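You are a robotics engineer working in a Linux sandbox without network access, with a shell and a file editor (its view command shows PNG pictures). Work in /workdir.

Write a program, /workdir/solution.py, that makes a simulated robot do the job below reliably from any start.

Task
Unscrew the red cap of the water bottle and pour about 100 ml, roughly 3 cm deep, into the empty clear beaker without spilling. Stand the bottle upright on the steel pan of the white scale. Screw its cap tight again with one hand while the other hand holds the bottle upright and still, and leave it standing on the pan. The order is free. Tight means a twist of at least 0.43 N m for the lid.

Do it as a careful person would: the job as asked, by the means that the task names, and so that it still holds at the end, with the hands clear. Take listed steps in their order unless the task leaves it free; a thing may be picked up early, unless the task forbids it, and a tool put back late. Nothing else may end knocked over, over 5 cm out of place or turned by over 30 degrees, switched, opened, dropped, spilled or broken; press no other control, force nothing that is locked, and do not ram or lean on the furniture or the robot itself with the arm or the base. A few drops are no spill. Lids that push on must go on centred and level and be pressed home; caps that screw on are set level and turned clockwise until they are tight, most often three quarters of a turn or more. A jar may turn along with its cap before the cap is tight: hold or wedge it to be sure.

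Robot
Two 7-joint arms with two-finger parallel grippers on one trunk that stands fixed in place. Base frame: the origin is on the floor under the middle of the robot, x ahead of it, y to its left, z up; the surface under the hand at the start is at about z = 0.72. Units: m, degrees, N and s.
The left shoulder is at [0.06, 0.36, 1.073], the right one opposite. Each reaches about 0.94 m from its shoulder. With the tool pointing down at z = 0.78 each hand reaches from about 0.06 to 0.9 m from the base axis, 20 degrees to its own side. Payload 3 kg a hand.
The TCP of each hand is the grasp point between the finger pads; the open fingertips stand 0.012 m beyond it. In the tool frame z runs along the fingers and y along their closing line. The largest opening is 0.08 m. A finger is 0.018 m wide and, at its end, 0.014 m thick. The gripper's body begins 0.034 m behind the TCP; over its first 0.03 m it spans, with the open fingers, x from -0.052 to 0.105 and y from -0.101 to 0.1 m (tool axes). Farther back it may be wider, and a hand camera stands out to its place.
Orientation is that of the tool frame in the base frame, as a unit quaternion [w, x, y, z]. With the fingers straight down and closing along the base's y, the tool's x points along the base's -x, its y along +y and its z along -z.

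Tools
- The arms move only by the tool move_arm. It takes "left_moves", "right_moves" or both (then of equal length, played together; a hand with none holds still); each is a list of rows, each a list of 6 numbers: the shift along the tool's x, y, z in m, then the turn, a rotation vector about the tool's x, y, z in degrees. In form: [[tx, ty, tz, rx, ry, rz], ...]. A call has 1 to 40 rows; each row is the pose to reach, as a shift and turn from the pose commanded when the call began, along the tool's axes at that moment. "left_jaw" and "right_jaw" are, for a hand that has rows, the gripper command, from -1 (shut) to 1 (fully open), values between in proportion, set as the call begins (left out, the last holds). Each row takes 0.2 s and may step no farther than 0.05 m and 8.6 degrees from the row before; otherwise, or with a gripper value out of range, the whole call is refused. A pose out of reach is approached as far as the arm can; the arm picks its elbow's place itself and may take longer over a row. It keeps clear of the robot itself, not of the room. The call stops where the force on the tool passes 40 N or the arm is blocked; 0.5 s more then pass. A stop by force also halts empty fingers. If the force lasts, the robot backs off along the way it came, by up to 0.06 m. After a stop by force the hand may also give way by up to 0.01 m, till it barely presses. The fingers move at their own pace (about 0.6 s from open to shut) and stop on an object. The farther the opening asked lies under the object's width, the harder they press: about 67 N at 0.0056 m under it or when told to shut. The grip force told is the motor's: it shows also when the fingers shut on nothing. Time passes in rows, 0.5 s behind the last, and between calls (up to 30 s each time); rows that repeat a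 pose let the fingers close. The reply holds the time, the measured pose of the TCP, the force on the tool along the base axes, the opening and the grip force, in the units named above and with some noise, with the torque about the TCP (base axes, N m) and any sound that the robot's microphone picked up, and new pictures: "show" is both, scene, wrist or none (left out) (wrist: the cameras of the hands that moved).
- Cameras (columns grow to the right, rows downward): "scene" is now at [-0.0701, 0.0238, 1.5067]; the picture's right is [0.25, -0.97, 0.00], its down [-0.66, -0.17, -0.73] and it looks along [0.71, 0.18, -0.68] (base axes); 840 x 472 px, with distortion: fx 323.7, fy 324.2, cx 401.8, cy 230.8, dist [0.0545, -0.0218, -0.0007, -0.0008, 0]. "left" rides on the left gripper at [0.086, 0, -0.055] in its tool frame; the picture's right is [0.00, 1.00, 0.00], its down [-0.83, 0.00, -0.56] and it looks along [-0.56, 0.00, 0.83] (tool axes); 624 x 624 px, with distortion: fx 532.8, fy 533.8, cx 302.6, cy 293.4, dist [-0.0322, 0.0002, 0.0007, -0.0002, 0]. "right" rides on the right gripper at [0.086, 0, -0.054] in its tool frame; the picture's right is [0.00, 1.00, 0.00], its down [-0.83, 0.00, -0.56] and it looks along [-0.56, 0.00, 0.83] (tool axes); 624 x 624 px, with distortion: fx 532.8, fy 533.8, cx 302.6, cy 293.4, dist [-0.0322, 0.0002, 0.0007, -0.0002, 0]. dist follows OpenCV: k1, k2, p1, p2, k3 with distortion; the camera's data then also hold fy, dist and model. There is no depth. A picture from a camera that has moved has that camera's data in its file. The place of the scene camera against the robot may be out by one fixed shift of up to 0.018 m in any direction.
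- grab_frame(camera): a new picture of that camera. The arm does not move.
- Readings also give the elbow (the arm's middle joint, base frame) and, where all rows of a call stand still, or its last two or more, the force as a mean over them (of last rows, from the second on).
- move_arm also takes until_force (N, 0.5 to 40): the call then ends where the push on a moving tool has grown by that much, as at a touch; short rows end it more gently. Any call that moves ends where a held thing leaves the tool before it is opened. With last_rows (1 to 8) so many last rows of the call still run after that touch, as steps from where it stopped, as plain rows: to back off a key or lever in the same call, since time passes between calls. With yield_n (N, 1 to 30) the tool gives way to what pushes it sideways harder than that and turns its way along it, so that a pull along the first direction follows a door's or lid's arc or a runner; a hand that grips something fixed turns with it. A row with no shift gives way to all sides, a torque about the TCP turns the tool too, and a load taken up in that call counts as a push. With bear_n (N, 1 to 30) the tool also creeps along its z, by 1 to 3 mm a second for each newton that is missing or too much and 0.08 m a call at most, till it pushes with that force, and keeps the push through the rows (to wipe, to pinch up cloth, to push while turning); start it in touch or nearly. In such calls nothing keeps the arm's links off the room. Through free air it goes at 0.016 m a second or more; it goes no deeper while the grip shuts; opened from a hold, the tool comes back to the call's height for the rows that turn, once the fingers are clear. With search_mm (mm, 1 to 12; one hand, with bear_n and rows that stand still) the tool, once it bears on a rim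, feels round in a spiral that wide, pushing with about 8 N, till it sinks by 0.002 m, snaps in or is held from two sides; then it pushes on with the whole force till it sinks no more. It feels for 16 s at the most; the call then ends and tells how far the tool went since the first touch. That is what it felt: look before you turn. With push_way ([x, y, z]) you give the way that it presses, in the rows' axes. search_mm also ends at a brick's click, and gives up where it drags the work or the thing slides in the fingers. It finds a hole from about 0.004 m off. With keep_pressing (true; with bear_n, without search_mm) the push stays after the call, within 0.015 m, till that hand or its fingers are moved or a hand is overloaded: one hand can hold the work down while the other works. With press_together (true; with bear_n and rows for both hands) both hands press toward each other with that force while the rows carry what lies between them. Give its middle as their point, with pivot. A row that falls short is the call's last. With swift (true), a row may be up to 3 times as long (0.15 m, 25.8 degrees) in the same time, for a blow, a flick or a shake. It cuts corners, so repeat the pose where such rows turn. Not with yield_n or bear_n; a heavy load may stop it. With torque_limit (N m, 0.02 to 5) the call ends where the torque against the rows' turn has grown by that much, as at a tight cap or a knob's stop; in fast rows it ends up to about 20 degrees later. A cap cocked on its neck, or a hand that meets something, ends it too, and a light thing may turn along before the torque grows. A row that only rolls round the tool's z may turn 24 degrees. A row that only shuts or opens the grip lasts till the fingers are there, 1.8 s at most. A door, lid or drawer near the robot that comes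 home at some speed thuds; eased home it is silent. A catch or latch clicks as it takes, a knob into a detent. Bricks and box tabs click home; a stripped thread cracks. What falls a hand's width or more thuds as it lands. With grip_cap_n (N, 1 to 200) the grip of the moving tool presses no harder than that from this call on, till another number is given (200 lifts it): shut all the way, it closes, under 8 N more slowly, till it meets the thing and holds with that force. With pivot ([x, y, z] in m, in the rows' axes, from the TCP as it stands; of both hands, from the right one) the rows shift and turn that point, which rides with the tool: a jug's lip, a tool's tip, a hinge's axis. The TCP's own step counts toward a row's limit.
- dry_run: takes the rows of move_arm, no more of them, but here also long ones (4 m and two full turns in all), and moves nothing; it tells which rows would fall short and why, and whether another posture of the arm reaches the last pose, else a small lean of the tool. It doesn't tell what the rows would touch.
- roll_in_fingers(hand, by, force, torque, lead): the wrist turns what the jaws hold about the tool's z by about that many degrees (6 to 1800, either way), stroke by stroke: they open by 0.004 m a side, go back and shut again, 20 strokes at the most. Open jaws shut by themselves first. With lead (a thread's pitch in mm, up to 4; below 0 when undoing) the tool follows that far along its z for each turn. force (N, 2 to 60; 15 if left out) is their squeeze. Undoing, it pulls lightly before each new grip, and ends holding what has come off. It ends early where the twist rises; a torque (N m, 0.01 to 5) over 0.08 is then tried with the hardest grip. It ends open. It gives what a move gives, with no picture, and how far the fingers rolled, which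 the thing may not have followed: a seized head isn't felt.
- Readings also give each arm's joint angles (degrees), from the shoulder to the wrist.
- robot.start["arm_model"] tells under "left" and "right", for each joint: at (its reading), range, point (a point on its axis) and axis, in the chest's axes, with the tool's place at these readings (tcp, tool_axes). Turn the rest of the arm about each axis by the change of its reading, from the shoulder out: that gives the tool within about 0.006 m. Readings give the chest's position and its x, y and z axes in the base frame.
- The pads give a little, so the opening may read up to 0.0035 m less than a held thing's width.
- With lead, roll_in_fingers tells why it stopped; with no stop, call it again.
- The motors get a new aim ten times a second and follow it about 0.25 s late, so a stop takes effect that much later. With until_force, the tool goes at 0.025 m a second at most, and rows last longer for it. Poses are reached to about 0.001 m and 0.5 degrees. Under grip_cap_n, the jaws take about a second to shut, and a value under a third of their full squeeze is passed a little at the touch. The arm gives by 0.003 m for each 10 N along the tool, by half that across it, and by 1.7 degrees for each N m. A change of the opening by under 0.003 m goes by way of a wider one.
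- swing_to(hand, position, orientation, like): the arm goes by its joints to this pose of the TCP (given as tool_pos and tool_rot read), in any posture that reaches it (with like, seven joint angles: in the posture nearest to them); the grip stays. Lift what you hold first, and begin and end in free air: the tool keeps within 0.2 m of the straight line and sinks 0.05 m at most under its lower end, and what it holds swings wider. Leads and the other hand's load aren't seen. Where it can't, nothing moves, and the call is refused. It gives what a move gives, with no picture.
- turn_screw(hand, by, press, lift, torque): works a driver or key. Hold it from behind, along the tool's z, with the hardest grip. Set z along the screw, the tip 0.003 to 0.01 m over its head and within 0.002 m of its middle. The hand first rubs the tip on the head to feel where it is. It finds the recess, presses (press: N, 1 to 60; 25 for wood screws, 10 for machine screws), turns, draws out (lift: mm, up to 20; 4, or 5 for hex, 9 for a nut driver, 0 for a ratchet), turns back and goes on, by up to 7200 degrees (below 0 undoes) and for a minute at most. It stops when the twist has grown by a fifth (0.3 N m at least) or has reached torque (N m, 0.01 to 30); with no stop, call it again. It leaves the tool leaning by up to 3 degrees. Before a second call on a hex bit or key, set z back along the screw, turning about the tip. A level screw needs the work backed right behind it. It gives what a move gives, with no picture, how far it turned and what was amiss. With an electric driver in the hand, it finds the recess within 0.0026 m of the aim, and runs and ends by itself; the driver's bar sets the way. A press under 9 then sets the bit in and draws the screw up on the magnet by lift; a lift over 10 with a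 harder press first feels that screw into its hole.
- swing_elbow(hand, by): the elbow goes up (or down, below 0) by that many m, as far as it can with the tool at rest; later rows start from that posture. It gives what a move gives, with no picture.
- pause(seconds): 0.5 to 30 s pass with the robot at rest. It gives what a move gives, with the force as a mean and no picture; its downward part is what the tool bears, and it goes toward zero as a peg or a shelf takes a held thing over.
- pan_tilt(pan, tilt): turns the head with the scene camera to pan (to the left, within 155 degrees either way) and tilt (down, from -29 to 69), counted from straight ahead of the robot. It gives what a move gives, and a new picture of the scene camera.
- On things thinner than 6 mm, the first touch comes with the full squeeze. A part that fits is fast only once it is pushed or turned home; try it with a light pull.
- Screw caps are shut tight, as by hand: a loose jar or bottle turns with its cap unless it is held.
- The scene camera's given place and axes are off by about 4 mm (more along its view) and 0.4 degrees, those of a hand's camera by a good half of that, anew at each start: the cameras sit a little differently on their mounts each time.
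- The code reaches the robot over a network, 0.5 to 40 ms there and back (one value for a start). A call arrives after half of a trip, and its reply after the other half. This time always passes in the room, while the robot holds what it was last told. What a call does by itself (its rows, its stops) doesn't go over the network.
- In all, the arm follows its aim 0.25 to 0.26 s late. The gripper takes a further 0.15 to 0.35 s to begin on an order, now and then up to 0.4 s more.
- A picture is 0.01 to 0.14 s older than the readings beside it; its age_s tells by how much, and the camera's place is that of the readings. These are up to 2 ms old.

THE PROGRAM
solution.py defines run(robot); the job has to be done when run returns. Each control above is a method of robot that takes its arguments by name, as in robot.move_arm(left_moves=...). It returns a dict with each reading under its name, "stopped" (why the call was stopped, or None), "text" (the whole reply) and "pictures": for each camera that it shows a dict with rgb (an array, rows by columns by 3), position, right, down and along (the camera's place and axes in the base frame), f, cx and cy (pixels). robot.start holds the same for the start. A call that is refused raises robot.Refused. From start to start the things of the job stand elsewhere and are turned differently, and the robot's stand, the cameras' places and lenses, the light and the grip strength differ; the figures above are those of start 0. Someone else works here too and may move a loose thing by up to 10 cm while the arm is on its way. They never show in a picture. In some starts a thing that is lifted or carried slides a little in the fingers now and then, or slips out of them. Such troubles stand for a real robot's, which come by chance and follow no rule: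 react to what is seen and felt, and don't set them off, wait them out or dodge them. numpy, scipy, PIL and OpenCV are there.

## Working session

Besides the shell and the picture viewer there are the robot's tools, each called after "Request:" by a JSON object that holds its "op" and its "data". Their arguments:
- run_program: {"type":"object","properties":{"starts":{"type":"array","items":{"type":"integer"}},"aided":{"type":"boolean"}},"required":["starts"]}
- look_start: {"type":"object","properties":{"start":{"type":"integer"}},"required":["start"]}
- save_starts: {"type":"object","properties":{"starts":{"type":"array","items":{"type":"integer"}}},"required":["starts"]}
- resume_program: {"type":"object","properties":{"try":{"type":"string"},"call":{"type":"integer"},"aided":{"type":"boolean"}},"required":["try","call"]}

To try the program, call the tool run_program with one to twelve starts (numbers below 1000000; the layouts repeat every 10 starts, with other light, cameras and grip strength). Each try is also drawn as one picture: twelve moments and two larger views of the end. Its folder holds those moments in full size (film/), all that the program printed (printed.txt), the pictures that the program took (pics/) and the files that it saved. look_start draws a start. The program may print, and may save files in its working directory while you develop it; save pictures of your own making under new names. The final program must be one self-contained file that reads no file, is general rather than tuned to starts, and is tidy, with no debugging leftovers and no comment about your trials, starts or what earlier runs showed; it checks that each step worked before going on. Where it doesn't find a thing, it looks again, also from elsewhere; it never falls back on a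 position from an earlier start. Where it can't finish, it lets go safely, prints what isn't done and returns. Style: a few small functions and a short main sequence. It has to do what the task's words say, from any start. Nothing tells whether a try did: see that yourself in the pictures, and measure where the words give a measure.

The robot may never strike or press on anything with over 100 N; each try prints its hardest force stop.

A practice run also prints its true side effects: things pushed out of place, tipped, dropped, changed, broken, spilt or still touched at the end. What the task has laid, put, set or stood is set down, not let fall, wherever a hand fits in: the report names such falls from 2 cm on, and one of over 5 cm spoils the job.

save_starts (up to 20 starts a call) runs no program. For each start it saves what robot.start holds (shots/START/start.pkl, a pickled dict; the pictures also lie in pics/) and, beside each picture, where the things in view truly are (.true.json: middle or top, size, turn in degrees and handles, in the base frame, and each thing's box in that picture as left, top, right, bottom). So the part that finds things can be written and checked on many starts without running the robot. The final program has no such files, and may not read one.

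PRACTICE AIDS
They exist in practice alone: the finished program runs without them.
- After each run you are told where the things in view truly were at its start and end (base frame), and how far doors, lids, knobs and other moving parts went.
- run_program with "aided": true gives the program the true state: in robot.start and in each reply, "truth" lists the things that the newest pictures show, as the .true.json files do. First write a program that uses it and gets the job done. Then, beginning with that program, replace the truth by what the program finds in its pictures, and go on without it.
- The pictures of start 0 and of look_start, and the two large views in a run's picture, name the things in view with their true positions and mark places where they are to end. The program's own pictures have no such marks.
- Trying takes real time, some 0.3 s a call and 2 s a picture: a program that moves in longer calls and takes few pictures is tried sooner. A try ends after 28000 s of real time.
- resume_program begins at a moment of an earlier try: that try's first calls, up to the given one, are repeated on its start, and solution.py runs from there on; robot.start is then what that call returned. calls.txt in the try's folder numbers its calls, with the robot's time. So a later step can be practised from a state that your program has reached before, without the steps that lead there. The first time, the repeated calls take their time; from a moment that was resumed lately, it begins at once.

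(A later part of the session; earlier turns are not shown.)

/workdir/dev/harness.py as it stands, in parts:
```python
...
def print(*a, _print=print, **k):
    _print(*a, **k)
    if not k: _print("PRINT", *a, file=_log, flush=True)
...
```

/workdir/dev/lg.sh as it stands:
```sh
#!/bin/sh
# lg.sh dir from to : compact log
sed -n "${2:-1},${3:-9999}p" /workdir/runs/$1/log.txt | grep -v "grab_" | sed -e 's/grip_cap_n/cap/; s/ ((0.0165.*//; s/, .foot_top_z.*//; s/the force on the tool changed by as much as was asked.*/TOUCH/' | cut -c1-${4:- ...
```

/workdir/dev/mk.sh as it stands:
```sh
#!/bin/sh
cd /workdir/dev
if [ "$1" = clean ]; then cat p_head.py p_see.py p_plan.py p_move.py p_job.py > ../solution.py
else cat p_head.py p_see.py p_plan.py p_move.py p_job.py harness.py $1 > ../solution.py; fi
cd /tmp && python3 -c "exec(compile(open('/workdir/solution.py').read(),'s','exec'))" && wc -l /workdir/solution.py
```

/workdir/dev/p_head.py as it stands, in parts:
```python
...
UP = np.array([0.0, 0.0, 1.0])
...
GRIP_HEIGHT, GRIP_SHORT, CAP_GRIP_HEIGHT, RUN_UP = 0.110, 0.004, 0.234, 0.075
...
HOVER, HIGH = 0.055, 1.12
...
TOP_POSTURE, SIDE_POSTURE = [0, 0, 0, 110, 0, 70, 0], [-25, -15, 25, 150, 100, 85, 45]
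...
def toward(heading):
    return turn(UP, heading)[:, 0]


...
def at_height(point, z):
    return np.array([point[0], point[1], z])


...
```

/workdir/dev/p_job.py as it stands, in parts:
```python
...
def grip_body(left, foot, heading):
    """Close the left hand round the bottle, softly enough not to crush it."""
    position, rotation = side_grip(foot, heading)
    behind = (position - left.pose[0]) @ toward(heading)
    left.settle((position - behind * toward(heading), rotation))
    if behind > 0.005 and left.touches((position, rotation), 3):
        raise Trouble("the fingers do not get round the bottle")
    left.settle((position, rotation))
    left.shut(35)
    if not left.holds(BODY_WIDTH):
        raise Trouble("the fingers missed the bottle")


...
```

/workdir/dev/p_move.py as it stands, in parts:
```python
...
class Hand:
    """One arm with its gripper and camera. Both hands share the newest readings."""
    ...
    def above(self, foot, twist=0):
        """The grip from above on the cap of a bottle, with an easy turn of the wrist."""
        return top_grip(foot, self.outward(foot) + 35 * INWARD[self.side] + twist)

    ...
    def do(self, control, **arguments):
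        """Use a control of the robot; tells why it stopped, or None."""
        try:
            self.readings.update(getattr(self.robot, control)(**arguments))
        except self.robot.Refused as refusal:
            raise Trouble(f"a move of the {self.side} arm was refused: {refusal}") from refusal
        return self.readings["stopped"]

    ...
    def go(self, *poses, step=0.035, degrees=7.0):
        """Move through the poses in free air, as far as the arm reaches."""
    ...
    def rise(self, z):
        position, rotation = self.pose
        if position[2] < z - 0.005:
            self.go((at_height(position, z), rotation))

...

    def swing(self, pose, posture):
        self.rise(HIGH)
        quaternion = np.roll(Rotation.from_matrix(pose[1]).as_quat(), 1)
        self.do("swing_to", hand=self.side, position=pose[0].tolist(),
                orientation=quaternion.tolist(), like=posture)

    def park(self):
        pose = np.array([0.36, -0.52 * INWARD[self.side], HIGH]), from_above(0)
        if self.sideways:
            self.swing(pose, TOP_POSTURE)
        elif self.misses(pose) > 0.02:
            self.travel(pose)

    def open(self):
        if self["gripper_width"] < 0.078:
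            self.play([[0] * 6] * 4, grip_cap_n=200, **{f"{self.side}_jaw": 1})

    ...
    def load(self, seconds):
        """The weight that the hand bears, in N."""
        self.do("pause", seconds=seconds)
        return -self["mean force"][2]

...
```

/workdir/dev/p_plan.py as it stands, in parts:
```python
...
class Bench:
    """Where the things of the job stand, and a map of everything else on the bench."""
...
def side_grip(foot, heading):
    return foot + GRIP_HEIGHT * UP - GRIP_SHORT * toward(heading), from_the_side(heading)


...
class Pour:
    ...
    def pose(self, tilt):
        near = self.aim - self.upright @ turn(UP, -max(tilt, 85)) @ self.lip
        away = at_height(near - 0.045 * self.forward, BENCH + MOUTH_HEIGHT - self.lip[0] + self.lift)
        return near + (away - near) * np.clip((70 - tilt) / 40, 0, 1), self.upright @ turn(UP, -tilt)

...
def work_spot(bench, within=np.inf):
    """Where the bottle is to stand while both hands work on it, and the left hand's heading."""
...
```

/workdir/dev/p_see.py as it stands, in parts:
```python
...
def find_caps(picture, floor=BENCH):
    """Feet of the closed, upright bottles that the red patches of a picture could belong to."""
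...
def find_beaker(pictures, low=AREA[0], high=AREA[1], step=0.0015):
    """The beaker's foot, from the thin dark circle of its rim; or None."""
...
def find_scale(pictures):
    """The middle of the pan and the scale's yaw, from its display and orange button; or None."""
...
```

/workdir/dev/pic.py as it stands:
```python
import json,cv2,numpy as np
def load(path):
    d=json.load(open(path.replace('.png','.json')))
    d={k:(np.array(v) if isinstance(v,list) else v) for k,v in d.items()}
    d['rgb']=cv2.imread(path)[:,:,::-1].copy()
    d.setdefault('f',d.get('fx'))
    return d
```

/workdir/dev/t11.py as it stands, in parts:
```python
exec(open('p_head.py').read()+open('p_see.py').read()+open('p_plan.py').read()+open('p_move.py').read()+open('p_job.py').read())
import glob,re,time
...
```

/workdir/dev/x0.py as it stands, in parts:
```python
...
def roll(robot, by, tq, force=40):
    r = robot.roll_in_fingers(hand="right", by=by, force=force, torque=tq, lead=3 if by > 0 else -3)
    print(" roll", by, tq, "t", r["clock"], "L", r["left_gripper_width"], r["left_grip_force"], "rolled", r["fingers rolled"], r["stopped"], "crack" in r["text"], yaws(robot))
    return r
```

```bash
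cd /workdir; sed -i 's/    left.shut(35)/    left.shut(24)/; s/softly enough not to crush it/softly, as it dents easily once it is open/' dev/p_job.py; awk '{printf "%s:%s %s %s| ", $1,$2,$4,$5}' runs/028_start69/calls.txt | cut -c1-900; echo; cd dev; ./lg.sh 029_start69 1 70 170 | grep -v TRUE | sed -n '10,45p'
```

```text
1:2.9 move_arm | 2:2.9 grab_frame | 3:6.1 move_arm | 4:6.1 grab_frame | 5:10.1 move_arm | 6:10.1 grab_frame | 7:14.1 move_arm | 8:14.1 grab_frame | 9:23.5 move_arm | 10:26.9 move_arm | 11:26.9 grab_frame | 12:30.9 move_arm | 13:30.9 grab_frame | 14:33.6 move_arm | 15:35.5 move_arm | 16:41.3 move_arm | 17:47.0 move_arm | 18:48.4 move_arm | 19:50.7 move_arm | 20:52.5 move_arm | 21:53.8 move_arm | 22:55.5 move_arm | 23:58.5 move_arm | 24:63.0 swing_to | 25:64.6 move_arm | 26:64.6 grab_frame | 27:67.4 move_arm | 28:73.1 move_arm | 29:74.7 move_arm | 30:74.7 grab_frame | 31:78.7 move_arm | 32:78.7 grab_frame | 33:79.9 move_arm | 34:81.0 move_arm | 35:84.8 move_arm | 36:85.9 move_arm | 37:89.1 move_arm | 38:91.4 move_arm | 39:93.4 move_arm | 40:99.1 move_arm | 41:121.9 roll_in_fingers | 42:123.2 move_arm | 43:124.8 move_arm | 44:127.5 move_arm | 45:130.7 move_arm | 46:130.7 grab_frame | 47:135

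<< work_spot ([0.383 0.24  0.72 ],-90)
>> carry left right [0.383 0.24  0.72 ]
9 t23 move_ R=17 r[0.3596,-0.521,1.1211] F[-0.05,-0.29,-0.23] w0.0799/0 q[-5,-42,-19,148,-13,73,-16]
>> measure_bottle left
10 t26 move_ L=14 l[0.7166,0.2099,1.0076] F[0.06,-0.01,-0.59] w0.0801/0 q[23,26,-12,93,6,62,-83]
<< find_bottle [0.7136 0.2099 0.72  ]
12 t30 move_ L=17 l[0.7167,0.2107,1.0085] F[0.09,-0.18,-0.18] w0.0801/0 q[34,27,-25,93,13,63,2]
<< find_bottle [0.7162 0.2104 0.72  ]
<< detour [0.383 0.24  0.72 ]
>> grip_cap left [0.7146 0.2115 0.72  ]
14 t33 move_ L=9 l[0.7164,0.2118,0.9843] F[0.32,-0.13,0.19] w0.0801/0 q[27,27,-17,95,9,59,-40]
15 t35 move_ L=8 until_force=5 l[0.714,0.2112,0.9539] F[0.2,-0.5,-0.2] w0.0801/0 q[27,29,-16,97,10,55,-41]
16 t41 move_ L=9 cap=22 L_jaw=-1 l[0.7142,0.2111,0.954] F[0.01,0.11,0.05] w0.0345/20 q[27,29,-16,97,10,55,-41]
>> move_bottle left ([0.383 0.24  0.954],arr) ([0.383 0.24  0.954],arr)
17 t46 move_ L=26 l[0.3828,0.2403,0.9755] F[-0.18,0.17,-3.38] w0.0345/20 q[32,-29,-13,162,-8,47,-29]
18 t48 move_ L=4 l[0.3827,0.2403,0.9744] F[0.12,-0.08,-3.15] w0.0345/20 q[32,-29,-13,162,-9,46,-29]
>> set_down left
19 t50 move_ L=12 until_force=3 l[0.3828,0.2412,0.9541] F[0.2,0.5,-2.8] w0.0345/20 q[32,-26,-14,164,-9,42,-29] !! stopped in row 9 (left hand): TOUCH
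20 t52 move_ L=4 cap=200 L_jaw=1 l[0.3831,0.2412,0.9541] F[-0.15,0.19,-0.33] w0.0799/0 q[32,-26,-14,164,-9,42,-29]
21 t54 move_ L=4 l[0.3824,0.2413,1.0098] F[-0.25,0.22,0.14] w0.0799/0 q[32,-33,-12,160,-8,53,-29]
22 t55 move_ L=6 l[0.3829,0.241,1.1188] F[-0.15,0.23,0.36] w0.0799/0 q[32,-40,-10,148,-7,72,-29]
23 t58 swing  l[0.3828,0.3194,1.1205] F[-0.6,0.0,-0.1] w0.0799/0 q[-50,-19,17,152,68,117,39]
24 t60 move_ L=5 l[0.3835,0.3197,1.0385] F[0.06,-0.14,-0.39] w0.0799/0 q[-49,-6,18,153,64,108,28]
<< find_bottle [0.3852 0.2451 0.72  ]
26 t63 move_ L=11 l[0.3822,0.3177,0.8293] F[-0.09,0.23,-0.53] w0.0799/0 q[-46,34,17,143,57,84,8]
>> measure_bottle right
27 t68 move_ R=26 r[0.3841,0.2404,1.0915] F[0.05,0.09,-0.16] w0.0799/0 q[37,26,31,83,-14,74,18]
28 t70 move_ R=5 r[0.3827,0.2387,1.009] F[0.13,0.15,-0.39] w0.0799/0 q[37,30,30,91,-16,64,19]
<< find_bottle [0.3852 0.243  0.72  ]
30 t74 move_ R=17 r[0.3818,0.2413,1.0104] F[0.16,0.01,-0.02] w0.0799/0 q[27,34,43,90,-25,66,-66]
<< find_bottle [0.3848 0.2444 0.72  ]
>> grip_body left [0.3843 0.2435 0.72  ] -90
32 t75 move_ L=3 l[0.3842,0.3178,0.8304] F[0.4,0.02,-0.12] w0.0799/0 q[-46,34,17,143,57,84,8]
33 t79 move_ L=16 until_force=3 l[0.3844,0.2473,0.8315] F[-0.3,-0.6,-0.1] w0.0799/0 q[-41,34,22,147,67,79,6]
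34 t80 move_ L=3 l[0.3845,0.2476,0.8304] F[-0.26,-0.04,0.1] w0.0799/0 q[-41,34,22,147,67,79,6]
35 t83 move_ L=9 cap=35 L_jaw=-1 l[0.3837,0.2473,0.8307] F[-0.03,0.21,3.36] w0.071/31 q[-41,34,22,147,67,79,6]
```

View /workdir/runs/028_start69/film.png

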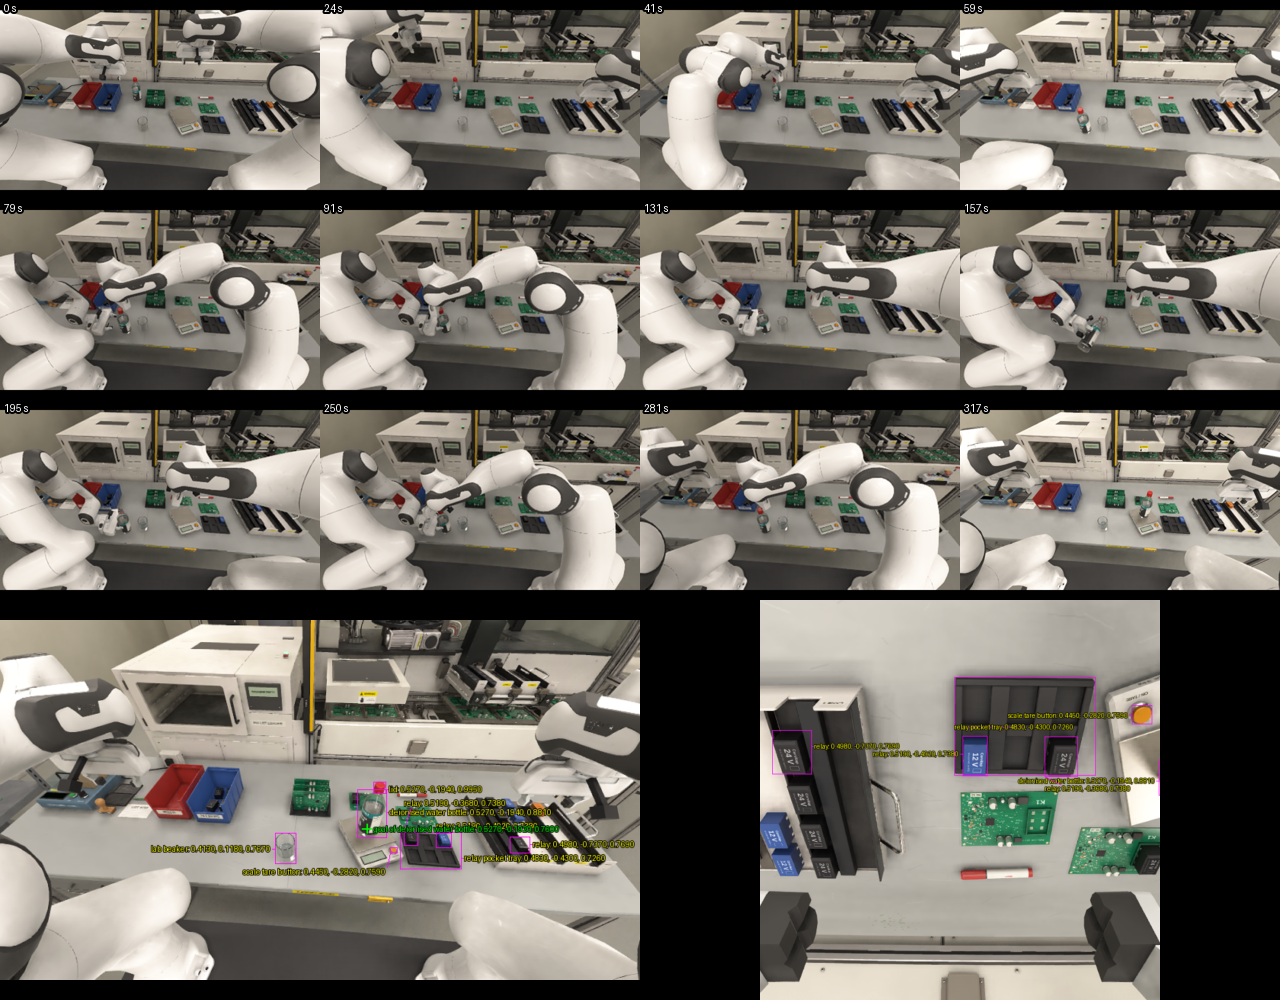

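```bash
cd /workdir/dev; python3 - <<'E'
s=open('p_move.py').read()
old=s[s.index("    def swing(self"):s.index("    def park(self")]
new='''    def swing(self, pose, posture, tries=3):
        """Go to a pose in another posture; where no way is found, set out from farther ahead."""
        self.rise(HIGH)
        quaternion = np.roll(Rotation.from_matrix(pose[1]).as_quat(), 1)
        try:
            self.do("swing_to", hand=self.side, position=pose[0].tolist(),
                    orientation=quaternion.tolist(), like=posture)
        except Trouble:
            if tries == 1:
                raise
            self.go((self.pose[0] + [0.06, 0, 0.02], self.pose[1]))
            self.swing(pose, posture, tries - 1)

'''
open('p_move.py','w').write(s.replace(old,new))
E
cat > t12.py <<'E'
exec(open('p_head.py').read()+open('p_see.py').read()+open('p_plan.py').read()+open('p_move.py').read()+open('p_job.py').read())
from pic import load
import glob
fs=sorted(glob.glob('../runs/028_start69/pics/*t.png'))[2:6]; print(fs)
P=[load(f) for f in fs]
b=Bench(P,np.median([f for p in P for f in find_caps(p)],axis=0),find_beaker(P),find_scale(P[::-1]))
print(work_spot(b))
E
python3 t12.py
```

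```text
['../runs/028_start69/pics/002_left.png', '../runs/028_start69/pics/005_right.png', '../runs/028_start69/pics/007_left.png', '../runs/028_start69/pics/010_right.png']
(array([0.383, 0.24 , 0.72 ]), -90)
```

```bash
cd /workdir/dev; cat p_head.py p_see.py p_plan.py p_move.py - > ../solution.py <<'E'


def run(robot):
    readings = dict(robot.start)
    left = Hand(robot, "left", readings)
    do = left.do
    def noisy(control, **k):
        try:
            r = do(control, **k); print(control, left.pose[0].round(3), left["joint angles"]); return r
        except Trouble as t:
            print(t); raise
    left.do = noisy
    print(left.pose[0], left["joint angles"])
    position, rotation = side_grip(np.array([0.383, 0.24, 0.72]) - RUN_UP * toward(-90), -90)
    left.swing((at_height(position, HIGH), rotation), SIDE_POSTURE)
    left.park()
E
```

```text
(no output)
```

Request:
{"op": "resume_program", "data": {"try": "028_start69", "call": 22}}

```text
start 69: the program ran to its end; ended at 61 s after 2 calls; force stops 0; side effects: none; picture: runs/044_start69/film.png
truly, at the start (base frame, m): deionised water bottle middle [0.715, 0.212, 0.841], turned -115.0 degrees; lab beaker middle [0.413, 0.118, 0.767], turned -10.0 degrees; top of the scale pan top [0.527, -0.192, 0.76], turned -68.0 degrees; lid middle [0.715, 0.212, 0.955], turned -115.0 degrees; relay middle [0.64, 0.429, 0.739], turned -92.0 degrees; stock bin middle [0.665, 0.455, 0.782], turned -90.0 degrees; relay middle [0.635, 0.483, 0.739], turned -100.0 degrees; relay middle [0.72, 0.427, 0.739], turned -76.0 degrees; scale pan middle [0.527, -0.192, 0.757], slid to 0.0002 (shut 0.0, open 0.004); circuit board middle [0.643, 0.04, 0.784], turned -90.0 degrees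; relay middle [0.715, 0.481, 0.739], turned -84.0 degrees; circuit board middle [0.683, 0.04, 0.784], turned -90.0 degrees; relay middle [0.73, -0.168, 0.737], turned -90.0 degrees; counting scale middle [0.499, -0.203, 0.738], turned -68.0 degrees
truly, at the end (base frame, m): deionised water bottle middle [0.386, 0.243, 0.841], turned -123.0 degrees; lab beaker middle [0.413, 0.118, 0.767], turned -10.0 degrees; top of the scale pan top [0.527, -0.192, 0.76], turned -68.0 degrees; lid middle [0.386, 0.243, 0.955], turned -123.0 degrees; relay middle [0.519, -0.492, 0.738], turned -90.0 degrees; relay pocket tray middle [0.483, -0.43, 0.726], turned -90.0 degrees; relay middle [0.498, -0.737, 0.769], turned -90.0 degrees; scale tare button middle [0.445, -0.282, 0.759], slid to -0.0 (shut 0.0, open 0.004); relay middle [0.519, -0.368, 0.738], turned -90.0 degrees
truly, parts that move: scale pan slides from 0 (shut) to 4 (open) mm: 0.2 at the start, 0.2 to 0.2 on the way, 0.2 at the end; scale tare button slides from 0 (shut) to 4 (open) mm: -0 at the start, -0 to -0 on the way, -0 at the end
[0.3823 0.2419 1.1188] [31.9, -40.0, -9.9, 147.9, -6.7, 71.3, -29.0]
swing_to [0.384 0.319 1.12 ] [-49.6, -18.2, 16.8, 152.0, 68.1, 116.7, 38.7]
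swing_to [0.36 0.52 1.12] [-28.9, -39.7, 0.7, 147.9, 0.4, 71.8, -28.8]
```

```bash
cd /workdir/dev; cat p_head.py p_see.py p_plan.py p_move.py - > ../solution.py <<'E'


def run(robot):
    readings = dict(robot.start)
    left = Hand(robot, "left", readings)
    do = left.do
    def noisy(control, **k):
        try:
            r = do(control, **k); print(control[0], end=" "); return r
        except Trouble as t:
            print("REFUSED", end=" "); raise
    left.do = noisy
    for x, y, h in (0.383, 0.24, -90), (0.375, 0.26, -90), (0.383, 0.22, -80), (0.365, 0.24, -90), (0.365, 0.3, -90), (0.383, 0.24, -100), (0.37, 0.18, -90), (0.4, 0.3, -90), (0.36, 0.2, -100), (0.383, 0.24, -90):
        foot = np.array([x, y, 0.72])
        print((x, y, h), end=" ")
        try:
            left.go(left.above(foot + (HIGH - 0.954) * UP))
            position, rotation = side_grip(foot - RUN_UP * toward(h), h)
            left.swing((at_height(position, HIGH), rotation), SIDE_POSTURE)
            print([round(q) for q in left["joint angles"]], end=" ")
            left.park()
        except Trouble as t:
            print("FAILED", t, end="")
        print()
E
```

```text
(no output)
```

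Request:
{"op": "resume_program", "data": {"try": "028_start69", "call": 22}}

```text
start 69: the program ran to its end; ended at 134 s after 32 calls; force stops 0; side effects: none; picture: runs/045_start69/film.png
truly, at the start (base frame, m): deionised water bottle middle [0.715, 0.212, 0.841], turned -115.0 degrees; lab beaker middle [0.413, 0.118, 0.767], turned -10.0 degrees; top of the scale pan top [0.527, -0.192, 0.76], turned -68.0 degrees; lid middle [0.715, 0.212, 0.955], turned -115.0 degrees; relay middle [0.64, 0.429, 0.739], turned -92.0 degrees; stock bin middle [0.665, 0.455, 0.782], turned -90.0 degrees; relay middle [0.635, 0.483, 0.739], turned -100.0 degrees; relay middle [0.72, 0.427, 0.739], turned -76.0 degrees; scale pan middle [0.527, -0.192, 0.757], slid to 0.0002 (shut 0.0, open 0.004); circuit board middle [0.643, 0.04, 0.784], turned -90.0 degrees; relay middle [0.715, 0.481, 0.739], turned -84.0 degrees; circuit board middle [0.683, 0.04, 0.784], turned -90.0 degrees; relay middle [0.73, -0.168, 0.737], turned -90.0 degrees; counting scale middle [0.499, -0.203, 0.738], turned -68.0 degrees
truly, at the end (base frame, m): deionised water bottle middle [0.386, 0.243, 0.841], turned -123.0 degrees; lab beaker middle [0.413, 0.118, 0.767], turned -10.0 degrees; top of the scale pan top [0.527, -0.192, 0.76], turned -68.0 degrees; lid middle [0.386, 0.243, 0.955], turned -123.0 degrees; relay middle [0.519, -0.492, 0.738], turned -90.0 degrees; relay pocket tray middle [0.483, -0.43, 0.726], turned -90.0 degrees; relay middle [0.498, -0.737, 0.769], turned -90.0 degrees; scale tare button middle [0.445, -0.282, 0.759], slid to -0.0 (shut 0.0, open 0.004); relay middle [0.519, -0.368, 0.738], turned -90.0 degrees
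truly, parts that move: scale pan slides from 0 (shut) to 4 (open) mm: 0.2 at the start, 0.2 to 0.2 on the way, 0.2 at the end; scale tare button slides from 0 (shut) to 4 (open) mm: -0 at the start, -0 to -0 on the way, -0 at the end
(0.383, 0.24, -90) m s [-50, -18, 17, 152, 68, 117, 39] s 
(0.375, 0.26, -90) m s [-61, -18, 24, 151, 66, 121, 36] s 
(0.383, 0.22, -80) m s [-36, -30, 4, 163, 76, 107, 44] s 
(0.365, 0.24, -90) m s [-50, -21, 15, 155, 67, 118, 38] s 
(0.365, 0.3, -90) m s [-39, -14, -3, 148, 58, 118, 38] s 
(0.383, 0.24, -100) m s [-33, -9, 5, 144, 61, 117, 38] REFUSED m s 
(0.37, 0.18, -90) m s [-31, -26, 8, 160, 75, 109, 42] s 
(0.4, 0.3, -90) m s [-37, -9, -1, 144, 61, 116, 39] s 
(0.36, 0.2, -100) m s [-32, -16, 7, 151, 65, 115, 39] s 
(0.383, 0.24, -90) m s [-49, -18, 17, 152, 68, 117, 39] s
```

```bash
cd /workdir/dev; ./mk.sh
```

```text
956 /workdir/solution.py
```

Request:
{"op": "run_program", "data": {"starts": [72,73,74,75,76,77,78,79,80,81,82,83], "aided": true}}

```text
start 72: the program ran to its end; ended at 402 s after 144 calls; force stops 0; side effects: none; picture: runs/046_start72/film.png
truly, at the start (base frame, m): deionised water bottle middle [0.572, 0.374, 0.841], turned -101.0 degrees; lab beaker middle [0.788, 0.154, 0.767], turned -15.0 degrees; top of the scale pan top [0.693, -0.005, 0.76], turned -79.0 degrees; lid middle [0.572, 0.374, 0.955], turned -101.0 degrees; scale tare button middle [0.595, -0.077, 0.759], slid to -0.0 (shut 0.0, open 0.004)
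truly, at the end (base frame, m): deionised water bottle middle [0.696, -0.013, 0.881], turned -125.0 degrees; lab beaker middle [0.788, 0.154, 0.767], turned -15.0 degrees; top of the scale pan top [0.693, -0.005, 0.76], turned -79.0 degrees; lid middle [0.696, -0.013, 0.995], turned 134.0 degrees; scale pan middle [0.693, -0.005, 0.757], slid to 0.0004 (shut 0.0, open 0.004); counting scale middle [0.664, -0.011, 0.738], turned -79.0 degrees; scale tare button middle [0.595, -0.077, 0.759], slid to -0.0 (shut 0.0, open 0.004); circuit board middle [0.885, 0.176, 0.784], turned -90.0 degrees; circuit board middle [0.925, 0.176, 0.784], turned -90.0 degrees; stock bin middle [0.765, 0.505, 0.782], turned -90.0 degrees; board rack middle [0.93, 0.176, 0.745], turned -90.0 degrees; relay middle [0.735, 0.533, 0.739], turned -100.0 degrees; circuit board middle [0.965, 0.176, 0.784], turned -90.0 degrees
truly, parts that move: scale tare button slides from 0 (shut) to 4 (open) mm: -0 at the start, -0 to -0 on the way, -0 at the end; scale pan slides from 0 (shut) to 4 (open) mm: 0.2 at the start, 0.2 to 1.3 on the way, 0.4 at the end
While trying to pour the water: the bottle does not hang free in the hand.
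Done, with 134 ml poured by weight.

start 73: the program ran to its end; ended at 333 s after 118 calls; force stops 0; side effects: none; picture: runs/046_start73/film.png
truly, at the start (base frame, m): deionised water bottle middle [0.519, 0.338, 0.841], turned 43.0 degrees; lab beaker middle [0.555, 0.148, 0.767], turned 173.0 degrees; top of the scale pan top [0.701, -0.061, 0.76], turned 111.0 degrees; lid middle [0.519, 0.338, 0.955], turned 43.0 degrees; scale pan middle [0.701, -0.061, 0.757], slid to 0.0002 (shut 0.0, open 0.004); counting scale middle [0.729, -0.05, 0.738], turned 111.0 degrees; scale tare button middle [0.785, 0.027, 0.759], slid to -0.0 (shut 0.0, open 0.004); relay middle [0.761, -0.218, 0.738], turned -90.0 degrees; relay pocket tray middle [0.725, -0.28, 0.726], turned -90.0 degrees
truly, at the end (base frame, m): deionised water bottle middle [0.704, -0.056, 0.881], turned 5.0 degrees; lab beaker middle [0.555, 0.148, 0.767], turned 173.0 degrees; top of the scale pan top [0.701, -0.061, 0.76], turned 111.0 degrees; lid middle [0.704, -0.056, 0.995], turned -90.0 degrees
truly, parts that move: scale pan slides from 0 (shut) to 4 (open) mm: 0.2 at the start, 0.2 to 0.5 on the way, 0.5 at the end; scale tare button slides from 0 (shut) to 4 (open) mm: -0 at the start, -0 to -0 on the way, -0 at the end
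Done, with 100 ml poured by weight.

start 74: the program ran to its end; ended at 301 s after 100 calls; force stops 0; side effects: none; picture: runs/046_start74/film.png
truly, at the start (base frame, m): deionised water bottle middle [0.484, 0.151, 0.841], turned -57.0 degrees; lab beaker middle [0.447, -0.051, 0.767], turned 105.0 degrees; top of the scale pan top [0.602, -0.196, 0.76], turned 86.0 degrees; lid middle [0.484, 0.151, 0.955], turned -57.0 degrees; scale pan middle [0.602, -0.196, 0.757], slid to 0.0002 (shut 0.0, open 0.004); counting scale middle [0.632, -0.198, 0.738], turned 86.0 degrees; scale tare button middle [0.715, -0.152, 0.759], slid to -0.0 (shut 0.0, open 0.004)
truly, at the end (base frame, m): deionised water bottle middle [0.598, -0.2, 0.881], turned -89.0 degrees; lab beaker middle [0.447, -0.051, 0.767], turned 105.0 degrees; top of the scale pan top [0.602, -0.196, 0.76], turned 86.0 degrees; lid middle [0.598, -0.2, 0.995], turned 167.0 degrees; scale pan middle [0.602, -0.196, 0.757], slid to 0.0005 (shut 0.0, open 0.004)
truly, parts that move: scale pan slides from 0 (shut) to 4 (open) mm: 0.2 at the start, 0.2 to 0.5 on the way, 0.5 at the end; scale tare button slides from 0 (shut) to 4 (open) mm: -0 at the start, -0 to -0 on the way, -0 at the end
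Done, with 101 ml poured by weight.

start 75: the program ran to its end; ended at 284 s after 96 calls; force stops 0; side effects: none; picture: runs/046_start75/film.png
truly, at the start (base frame, m): deionised water bottle middle [0.484, -0.032, 0.841], turned -39.0 degrees; lab beaker middle [0.664, 0.086, 0.767], turned -103.0 degrees; top of the scale pan top [0.601, -0.223, 0.76], turned 4.0 degrees; lid middle [0.484, -0.032, 0.955], turned -39.0 degrees; scale pan middle [0.601, -0.223, 0.757], slid to 0.0002 (shut 0.0, open 0.004); scale tare button middle [0.661, -0.329, 0.759], slid to -0.0 (shut 0.0, open 0.004); counting scale middle [0.603, -0.253, 0.738], turned 4.0 degrees
truly, at the end (base frame, m): deionised water bottle middle [0.599, -0.224, 0.881], turned -59.0 degrees; lab beaker middle [0.664, 0.086, 0.767], turned -103.0 degrees; top of the scale pan top [0.601, -0.223, 0.76], turned 4.0 degrees; relay middle [0.69, 0.379, 0.739], turned -92.0 degrees; stock bin middle [0.715, 0.405, 0.782], turned -90.0 degrees; relay middle [0.685, 0.433, 0.739], turned -100.0 degrees; lid middle [0.599, -0.224, 0.995], turned -153.0 degrees; scale pan middle [0.601, -0.223, 0.757], slid to 0.0005 (shut 0.0, open 0.004); circuit board middle [0.835, -0.05, 0.784], turned -90.0 degrees
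truly, parts that move: scale pan slides from 0 (shut) to 4 (open) mm: 0.2 at the start, 0.2 to 0.5 on the way, 0.5 at the end; scale tare button slides from 0 (shut) to 4 (open) mm: -0 at the start, -0 to -0 on the way, -0 at the end
Done, with 100 ml poured by weight.

start 76: the program ran to its end; ended at 325 s after 118 calls; force stops 0; side effects: none; picture: runs/046_start76/film.png
truly, at the start (base frame, m): deionised water bottle middle [0.393, 0.248, 0.841], turned 61.0 degrees; lab beaker middle [0.585, -0.036, 0.767], turned -169.0 degrees; top of the scale pan top [0.547, -0.27, 0.76], turned -90.0 degrees; lid middle [0.393, 0.248, 0.955], turned 61.0 degrees; stock bin middle [0.715, 0.355, 0.782], turned -90.0 degrees; relay middle [0.69, 0.329, 0.739], turned -92.0 degrees; relay middle [0.685, 0.383, 0.739], turned -100.0 degrees; circuit board middle [0.671, -0.06, 0.784], turned -90.0 degrees; circuit board middle [0.711, -0.06, 0.784], turned -90.0 degrees
truly, at the end (base frame, m): deionised water bottle middle [0.546, -0.27, 0.881], turned -4.0 degrees; lab beaker middle [0.585, -0.036, 0.767], turned -169.0 degrees; top of the scale pan top [0.547, -0.27, 0.76], turned -90.0 degrees; circuit board middle [0.671, -0.06, 0.784], turned -90.0 degrees; lid middle [0.546, -0.27, 0.995], turned -99.0 degrees; circuit board middle [0.711, -0.06, 0.784], turned -90.0 degrees; board rack middle [0.716, -0.06, 0.745], turned -90.0 degrees; circuit board middle [0.751, -0.06, 0.784], turned -90.0 degrees; counting scale middle [0.517, -0.27, 0.738], turned -90.0 degrees; scale pan middle [0.547, -0.27, 0.757], slid to 0.0005 (shut 0.0, open 0.004); scale tare button middle [0.437, -0.322, 0.759], slid to -0.0 (shut 0.0, open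 0.004); relay pocket tray middle [0.511, -0.53, 0.726], turned -90.0 degrees; stock bin middle [0.715, 0.355, 0.782], turned -90.0 degrees; relay middle [0.547, -0.468, 0.738], turned -90.0 degrees; relay middle [0.685, 0.383, 0.739], turned -100.0 degrees; relay middle [0.547, -0.592, 0.738], turned -90.0 degrees
truly, parts that move: scale tare button slides from 0 (shut) to 4 (open) mm: -0 at the start, -0 to -0 on the way, -0 at the end; scale pan slides from 0 (shut) to 4 (open) mm: 0.2 at the start, 0.2 to 0.5 on the way, 0.5 at the end
Done, with 105 ml poured by weight.

start 77: the program ran to its end; ended at 330 s after 115 calls; force stops 0; side effects: none; picture: runs/046_start77/film.png
truly, at the start (base frame, m): deionised water bottle middle [0.549, 0.3, 0.841], turned 138.0 degrees; lab beaker middle [0.544, -0.001, 0.767], turned -172.0 degrees; top of the scale pan top [0.686, -0.294, 0.76], turned -175.0 degrees; lid middle [0.549, 0.3, 0.955], turned 138.0 degrees; scale tare button middle [0.624, -0.189, 0.759], slid to -0.0 (shut 0.0, open 0.004)
truly, at the end (base frame, m): deionised water bottle middle [0.686, -0.293, 0.881], turned 70.0 degrees; lab beaker middle [0.544, -0.001, 0.767], turned -172.0 degrees; top of the scale pan top [0.686, -0.294, 0.76], turned -175.0 degrees; scale tare button middle [0.624, -0.189, 0.759], slid to -0.0 (shut 0.0, open 0.004); lid middle [0.686, -0.293, 0.995], turned -24.0 degrees
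truly, parts that move: scale tare button slides from 0 (shut) to 4 (open) mm: -0 at the start, -0 to -0 on the way, -0 at the end; scale pan slides from 0 (shut) to 4 (open) mm: 0.2 at the start, 0.2 to 0.5 on the way, 0.5 at the end
Done, with 109 ml poured by weight.

start 78: the program ran to its end; ended at 310 s after 105 calls; force stops 0; side effects: none; picture: runs/046_start78/film.png
truly, at the start (base frame, m): deionised water bottle middle [0.572, 0.213, 0.841], turned 66.0 degrees; lab beaker middle [0.84, 0.059, 0.767], turned -148.0 degrees; top of the scale pan top [0.784, -0.191, 0.76], turned -108.0 degrees; lid middle [0.572, 0.213, 0.955], turned 66.0 degrees; scale tare button middle [0.664, -0.205, 0.759], slid to -0.0 (shut 0.0, open 0.004); relay middle [0.74, 0.429, 0.739], turned -92.0 degrees; stock bin middle [0.765, 0.455, 0.782], turned -90.0 degrees; relay middle [0.735, 0.483, 0.739], turned -100.0 degrees; scale pan middle [0.784, -0.191, 0.757], slid to 0.0002 (shut 0.0, open 0.004)
truly, at the end (base frame, m): deionised water bottle middle [0.784, -0.195, 0.881], turned 25.0 degrees; lab beaker middle [0.84, 0.059, 0.767], turned -148.0 degrees; top of the scale pan top [0.784, -0.191, 0.76], turned -108.0 degrees; circuit board middle [0.937, 0.04, 0.784], turned -90.0 degrees; relay middle [0.74, 0.429, 0.739], turned -92.0 degrees; circuit board middle [0.977, 0.04, 0.784], turned -90.0 degrees; lid middle [0.784, -0.195, 0.995], turned -70.0 degrees; scale tare button middle [0.664, -0.205, 0.759], slid to -0.0 (shut 0.0, open 0.004); counting scale middle [0.756, -0.181, 0.738], turned -108.0 degrees; stock bin middle [0.765, 0.455, 0.782], turned -90.0 degrees; scale pan middle [0.784, -0.191, 0.757],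 slid to 0.0005 (shut 0.0, open 0.004); board rack middle [0.982, 0.04, 0.745], turned -90.0 degrees; circuit board middle [1.017, 0.04, 0.784], turned -90.0 degrees; relay middle [0.735, 0.483, 0.739], turned -100.0 degrees; relay middle [0.815, 0.481, 0.739], turned -84.0 degrees
truly, parts that move: scale tare button slides from 0 (shut) to 4 (open) mm: -0 at the start, -0 to -0 on the way, -0 at the end; scale pan slides from 0 (shut) to 4 (open) mm: 0.2 at the start, 0.2 to 0.5 on the way, 0.5 at the end
Done, with 92 ml poured by weight.

start 79: the program ran to its end; ended at 326 s after 117 calls; force stops 0; side effects: none; picture: runs/046_start79/film.png
truly, at the start (base frame, m): deionised water bottle middle [0.715, 0.212, 0.841], turned -115.0 degrees; lab beaker middle [0.413, 0.118, 0.767], turned -10.0 degrees; top of the scale pan top [0.527, -0.192, 0.76], turned -68.0 degrees; lid middle [0.715, 0.212, 0.955], turned -115.0 degrees; circuit board middle [0.643, 0.04, 0.784], turned -90.0 degrees; scale pan middle [0.527, -0.192, 0.757], slid to 0.0002 (shut 0.0, open 0.004)
truly, at the end (base frame, m): deionised water bottle middle [0.525, -0.192, 0.881], turned -176.0 degrees; lab beaker middle [0.413, 0.118, 0.767], turned -10.0 degrees; top of the scale pan top [0.527, -0.192, 0.76], turned -68.0 degrees; lid middle [0.525, -0.192, 0.995], turned 99.0 degrees; relay middle [0.519, -0.492, 0.738], turned -90.0 degrees; relay pocket tray middle [0.483, -0.43, 0.726], turned -90.0 degrees; relay middle [0.498, -0.737, 0.769], turned -90.0 degrees; scale tare button middle [0.445, -0.282, 0.759], slid to -0.0 (shut 0.0, open 0.004); relay middle [0.519, -0.368, 0.738], turned -90.0 degrees
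truly, parts that move: scale pan slides from 0 (shut) to 4 (open) mm: 0.2 at the start, 0.2 to 0.5 on the way, 0.5 at the end; scale tare button slides from 0 (shut) to 4 (open) mm: -0 at the start, -0 to -0 on the way, -0 at the end
Done, with 103 ml poured by weight.

start 80: the program ran to its end; ended at 309 s after 107 calls; force stops 0; side effects: none; picture: runs/046_start80/film.png
truly, at the start (base frame, m): deionised water bottle middle [0.548, 0.213, 0.841], turned 55.0 degrees; lab beaker middle [0.543, 0.015, 0.767], turned 140.0 degrees; top of the scale pan top [0.489, -0.196, 0.76], turned 95.0 degrees; lid middle [0.548, 0.213, 0.955], turned 55.0 degrees; scale tare button middle [0.594, -0.134, 0.759], slid to -0.0 (shut 0.0, open 0.004); scale pan middle [0.489, -0.196, 0.757], slid to 0.0002 (shut 0.0, open 0.004); circuit board middle [0.747, 0.04, 0.784], turned -90.0 degrees; counting scale middle [0.519, -0.193, 0.738], turned 95.0 degrees; circuit board middle [0.787, 0.04, 0.784], turned -90.0 degrees; circuit board middle [0.827, 0.04, 0.784], turned -90.0 degrees; relay middle [0.834, -0.168, 0.737], turned -90.0 degrees; relay middle [0.623, -0.368, 0.738], turned -90.0 degrees; circuit board middle [0.832, -0.22, 0.73], turned -90.0 degrees
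truly, at the end (base frame, m): deionised water bottle middle [0.488, -0.193, 0.881], turned -4.0 degrees; lab beaker middle [0.543, 0.015, 0.767], turned 140.0 degrees; top of the scale pan top [0.489, -0.196, 0.76], turned 95.0 degrees; lid middle [0.488, -0.193, 0.995], turned -97.0 degrees; scale tare button middle [0.594, -0.134, 0.759], slid to -0.0 (shut 0.0, open 0.004); scale pan middle [0.489, -0.196, 0.757], slid to 0.0005 (shut 0.0, open 0.004); counting scale middle [0.519, -0.193, 0.738], turned 95.0 degrees; circuit board middle [0.747, 0.04, 0.784], turned -90.0 degrees; circuit board middle [0.787, 0.04, 0.784], turned -90.0 degrees; board rack middle [0.792, 0.04, 0.745], turned -90.0 degrees
truly, parts that move: scale tare button slides from 0 (shut) to 4 (open) mm: -0 at the start, -0 to -0 on the way, -0 at the end; scale pan slides from 0 (shut) to 4 (open) mm: 0.2 at the start, 0.2 to 0.5 on the way, 0.5 at the end
Done, with 103 ml poured by weight.

start 81: the program ran to its end; ended at 298 s after 101 calls; force stops 0; side effects: none; picture: runs/046_start81/film.png
truly, at the start (base frame, m): deionised water bottle middle [0.452, 0.107, 0.841], turned 133.0 degrees; lab beaker middle [0.628, 0.016, 0.767], turned -100.0 degrees; top of the scale pan top [0.54, -0.258, 0.76], turned -175.0 degrees; lid middle [0.452, 0.107, 0.955], turned 133.0 degrees; stock bin middle [0.665, 0.405, 0.782], turned -90.0 degrees; scale pan middle [0.54, -0.258, 0.757], slid to 0.0002 (shut 0.0, open 0.004); relay middle [0.64, 0.379, 0.739], turned -92.0 degrees
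truly, at the end (base frame, m): deionised water bottle middle [0.537, -0.266, 0.881], turned 107.0 degrees; lab beaker middle [0.628, 0.016, 0.767], turned -100.0 degrees; scale tare button middle [0.478, -0.153, 0.759], slid to -0.0 (shut 0.0, open 0.004); lid middle [0.537, -0.266, 0.995], turned 6.0 degrees; relay middle [0.64, 0.379, 0.739], turned -92.0 degrees; stock bin middle [0.665, 0.405, 0.782], turned -90.0 degrees; counting scale middle [0.537, -0.228, 0.738], turned -175.0 degrees; relay middle [0.635, 0.433, 0.739], turned -100.0 degrees; scale pan middle [0.54, -0.258, 0.757], slid to 0.0005 (shut 0.0, open 0.004); circuit board middle [0.843, -0.01, 0.784], turned -90.0 degrees; relay middle [0.715, 0.431, 0.739], turned -84.0 degrees
truly, parts that move: scale pan slides from 0 (shut) to 4 (open) mm: 0.2 at the start, 0.2 to 0.5 on the way, 0.5 at the end; loader magazine door turns from 0 (shut) to 90 (open) degrees: 0 at the start, 0 to 0 on the way, 0 at the end; scale tare button slides from 0 (shut) to 4 (open) mm: -0 at the start, -0 to -0 on the way, -0 at the end
Done, with 99 ml poured by weight.

start 82: the program ran to its end; ended at 307 s after 103 calls; force stops 0; side effects: none; picture: runs/046_start82/film.png
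truly, at the start (base frame, m): deionised water bottle middle [0.572, 0.374, 0.841], turned -101.0 degrees; lab beaker middle [0.788, 0.154, 0.767], turned -15.0 degrees; top of the scale pan top [0.693, -0.005, 0.76], turned -79.0 degrees; lid middle [0.572, 0.374, 0.955], turned -101.0 degrees; scale tare button middle [0.595, -0.077, 0.759], slid to -0.0 (shut 0.0, open 0.004); scale pan middle [0.693, -0.005, 0.757], slid to 0.0002 (shut 0.0, open 0.004); counting scale middle [0.664, -0.011, 0.738], turned -79.0 degrees
truly, at the end (base frame, m): deionised water bottle middle [0.691, -0.007, 0.881], turned -148.0 degrees; lab beaker middle [0.788, 0.154, 0.767], turned -15.0 degrees; top of the scale pan top [0.693, -0.005, 0.76], turned -79.0 degrees; lid middle [0.691, -0.007, 0.995], turned 127.0 degrees; scale pan middle [0.693, -0.005, 0.757], slid to 0.0005 (shut 0.0, open 0.004); counting scale middle [0.664, -0.011, 0.738], turned -79.0 degrees; circuit board middle [0.885, 0.176, 0.784], turned -90.0 degrees; scale tare button middle [0.595, -0.077, 0.759], slid to -0.0 (shut 0.0, open 0.004); circuit board middle [0.925, 0.176, 0.784], turned -90.0 degrees; stock bin middle [0.765, 0.505, 0.782], turned -90.0 degrees; board rack middle [0.93, 0.176, 0.745], turned -90.0 degrees; relay middle [0.735, 0.533, 0.739], turned -100.0 degrees; circuit board middle [0.965, 0.176, 0.784], turned -90.0 degrees
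truly, parts that move: scale tare button slides from 0 (shut) to 4 (open) mm: -0 at the start, -0 to -0 on the way, -0 at the end; scale pan slides from 0 (shut) to 4 (open) mm: 0.2 at the start, 0.2 to 0.5 on the way, 0.5 at the end
Done, with 104 ml poured by weight.

start 83: the program ran to its end; ended at 330 s after 116 calls; force stops 0; side effects: none; picture: runs/046_start83/film.png
truly, at the start (base frame, m): deionised water bottle middle [0.519, 0.338, 0.841], turned 43.0 degrees; lab beaker middle [0.555, 0.148, 0.767], turned 173.0 degrees; top of the scale pan top [0.701, -0.061, 0.76], turned 111.0 degrees; lid middle [0.519, 0.338, 0.955], turned 43.0 degrees; scale pan middle [0.701, -0.061, 0.757], slid to 0.0002 (shut 0.0, open 0.004); counting scale middle [0.729, -0.05, 0.738], turned 111.0 degrees; scale tare button middle [0.785, 0.027, 0.759], slid to -0.0 (shut 0.0, open 0.004)
truly, at the end (base frame, m): deionised water bottle middle [0.701, -0.064, 0.881], turned 1.0 degrees; lab beaker middle [0.555, 0.148, 0.767], turned 173.0 degrees; top of the scale pan top [0.701, -0.061, 0.76], turned 111.0 degrees; lid middle [0.701, -0.064, 0.995], turned -110.0 degrees
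truly, parts that move: scale pan slides from 0 (shut) to 4 (open) mm: 0.2 at the start, 0.2 to 0.5 on the way, 0.5 at the end; scale tare button slides from 0 (shut) to 4 (open) mm: -0 at the start, -0 to -0 on the way, -0 at the end
Done, with 107 ml poured by weight.
```

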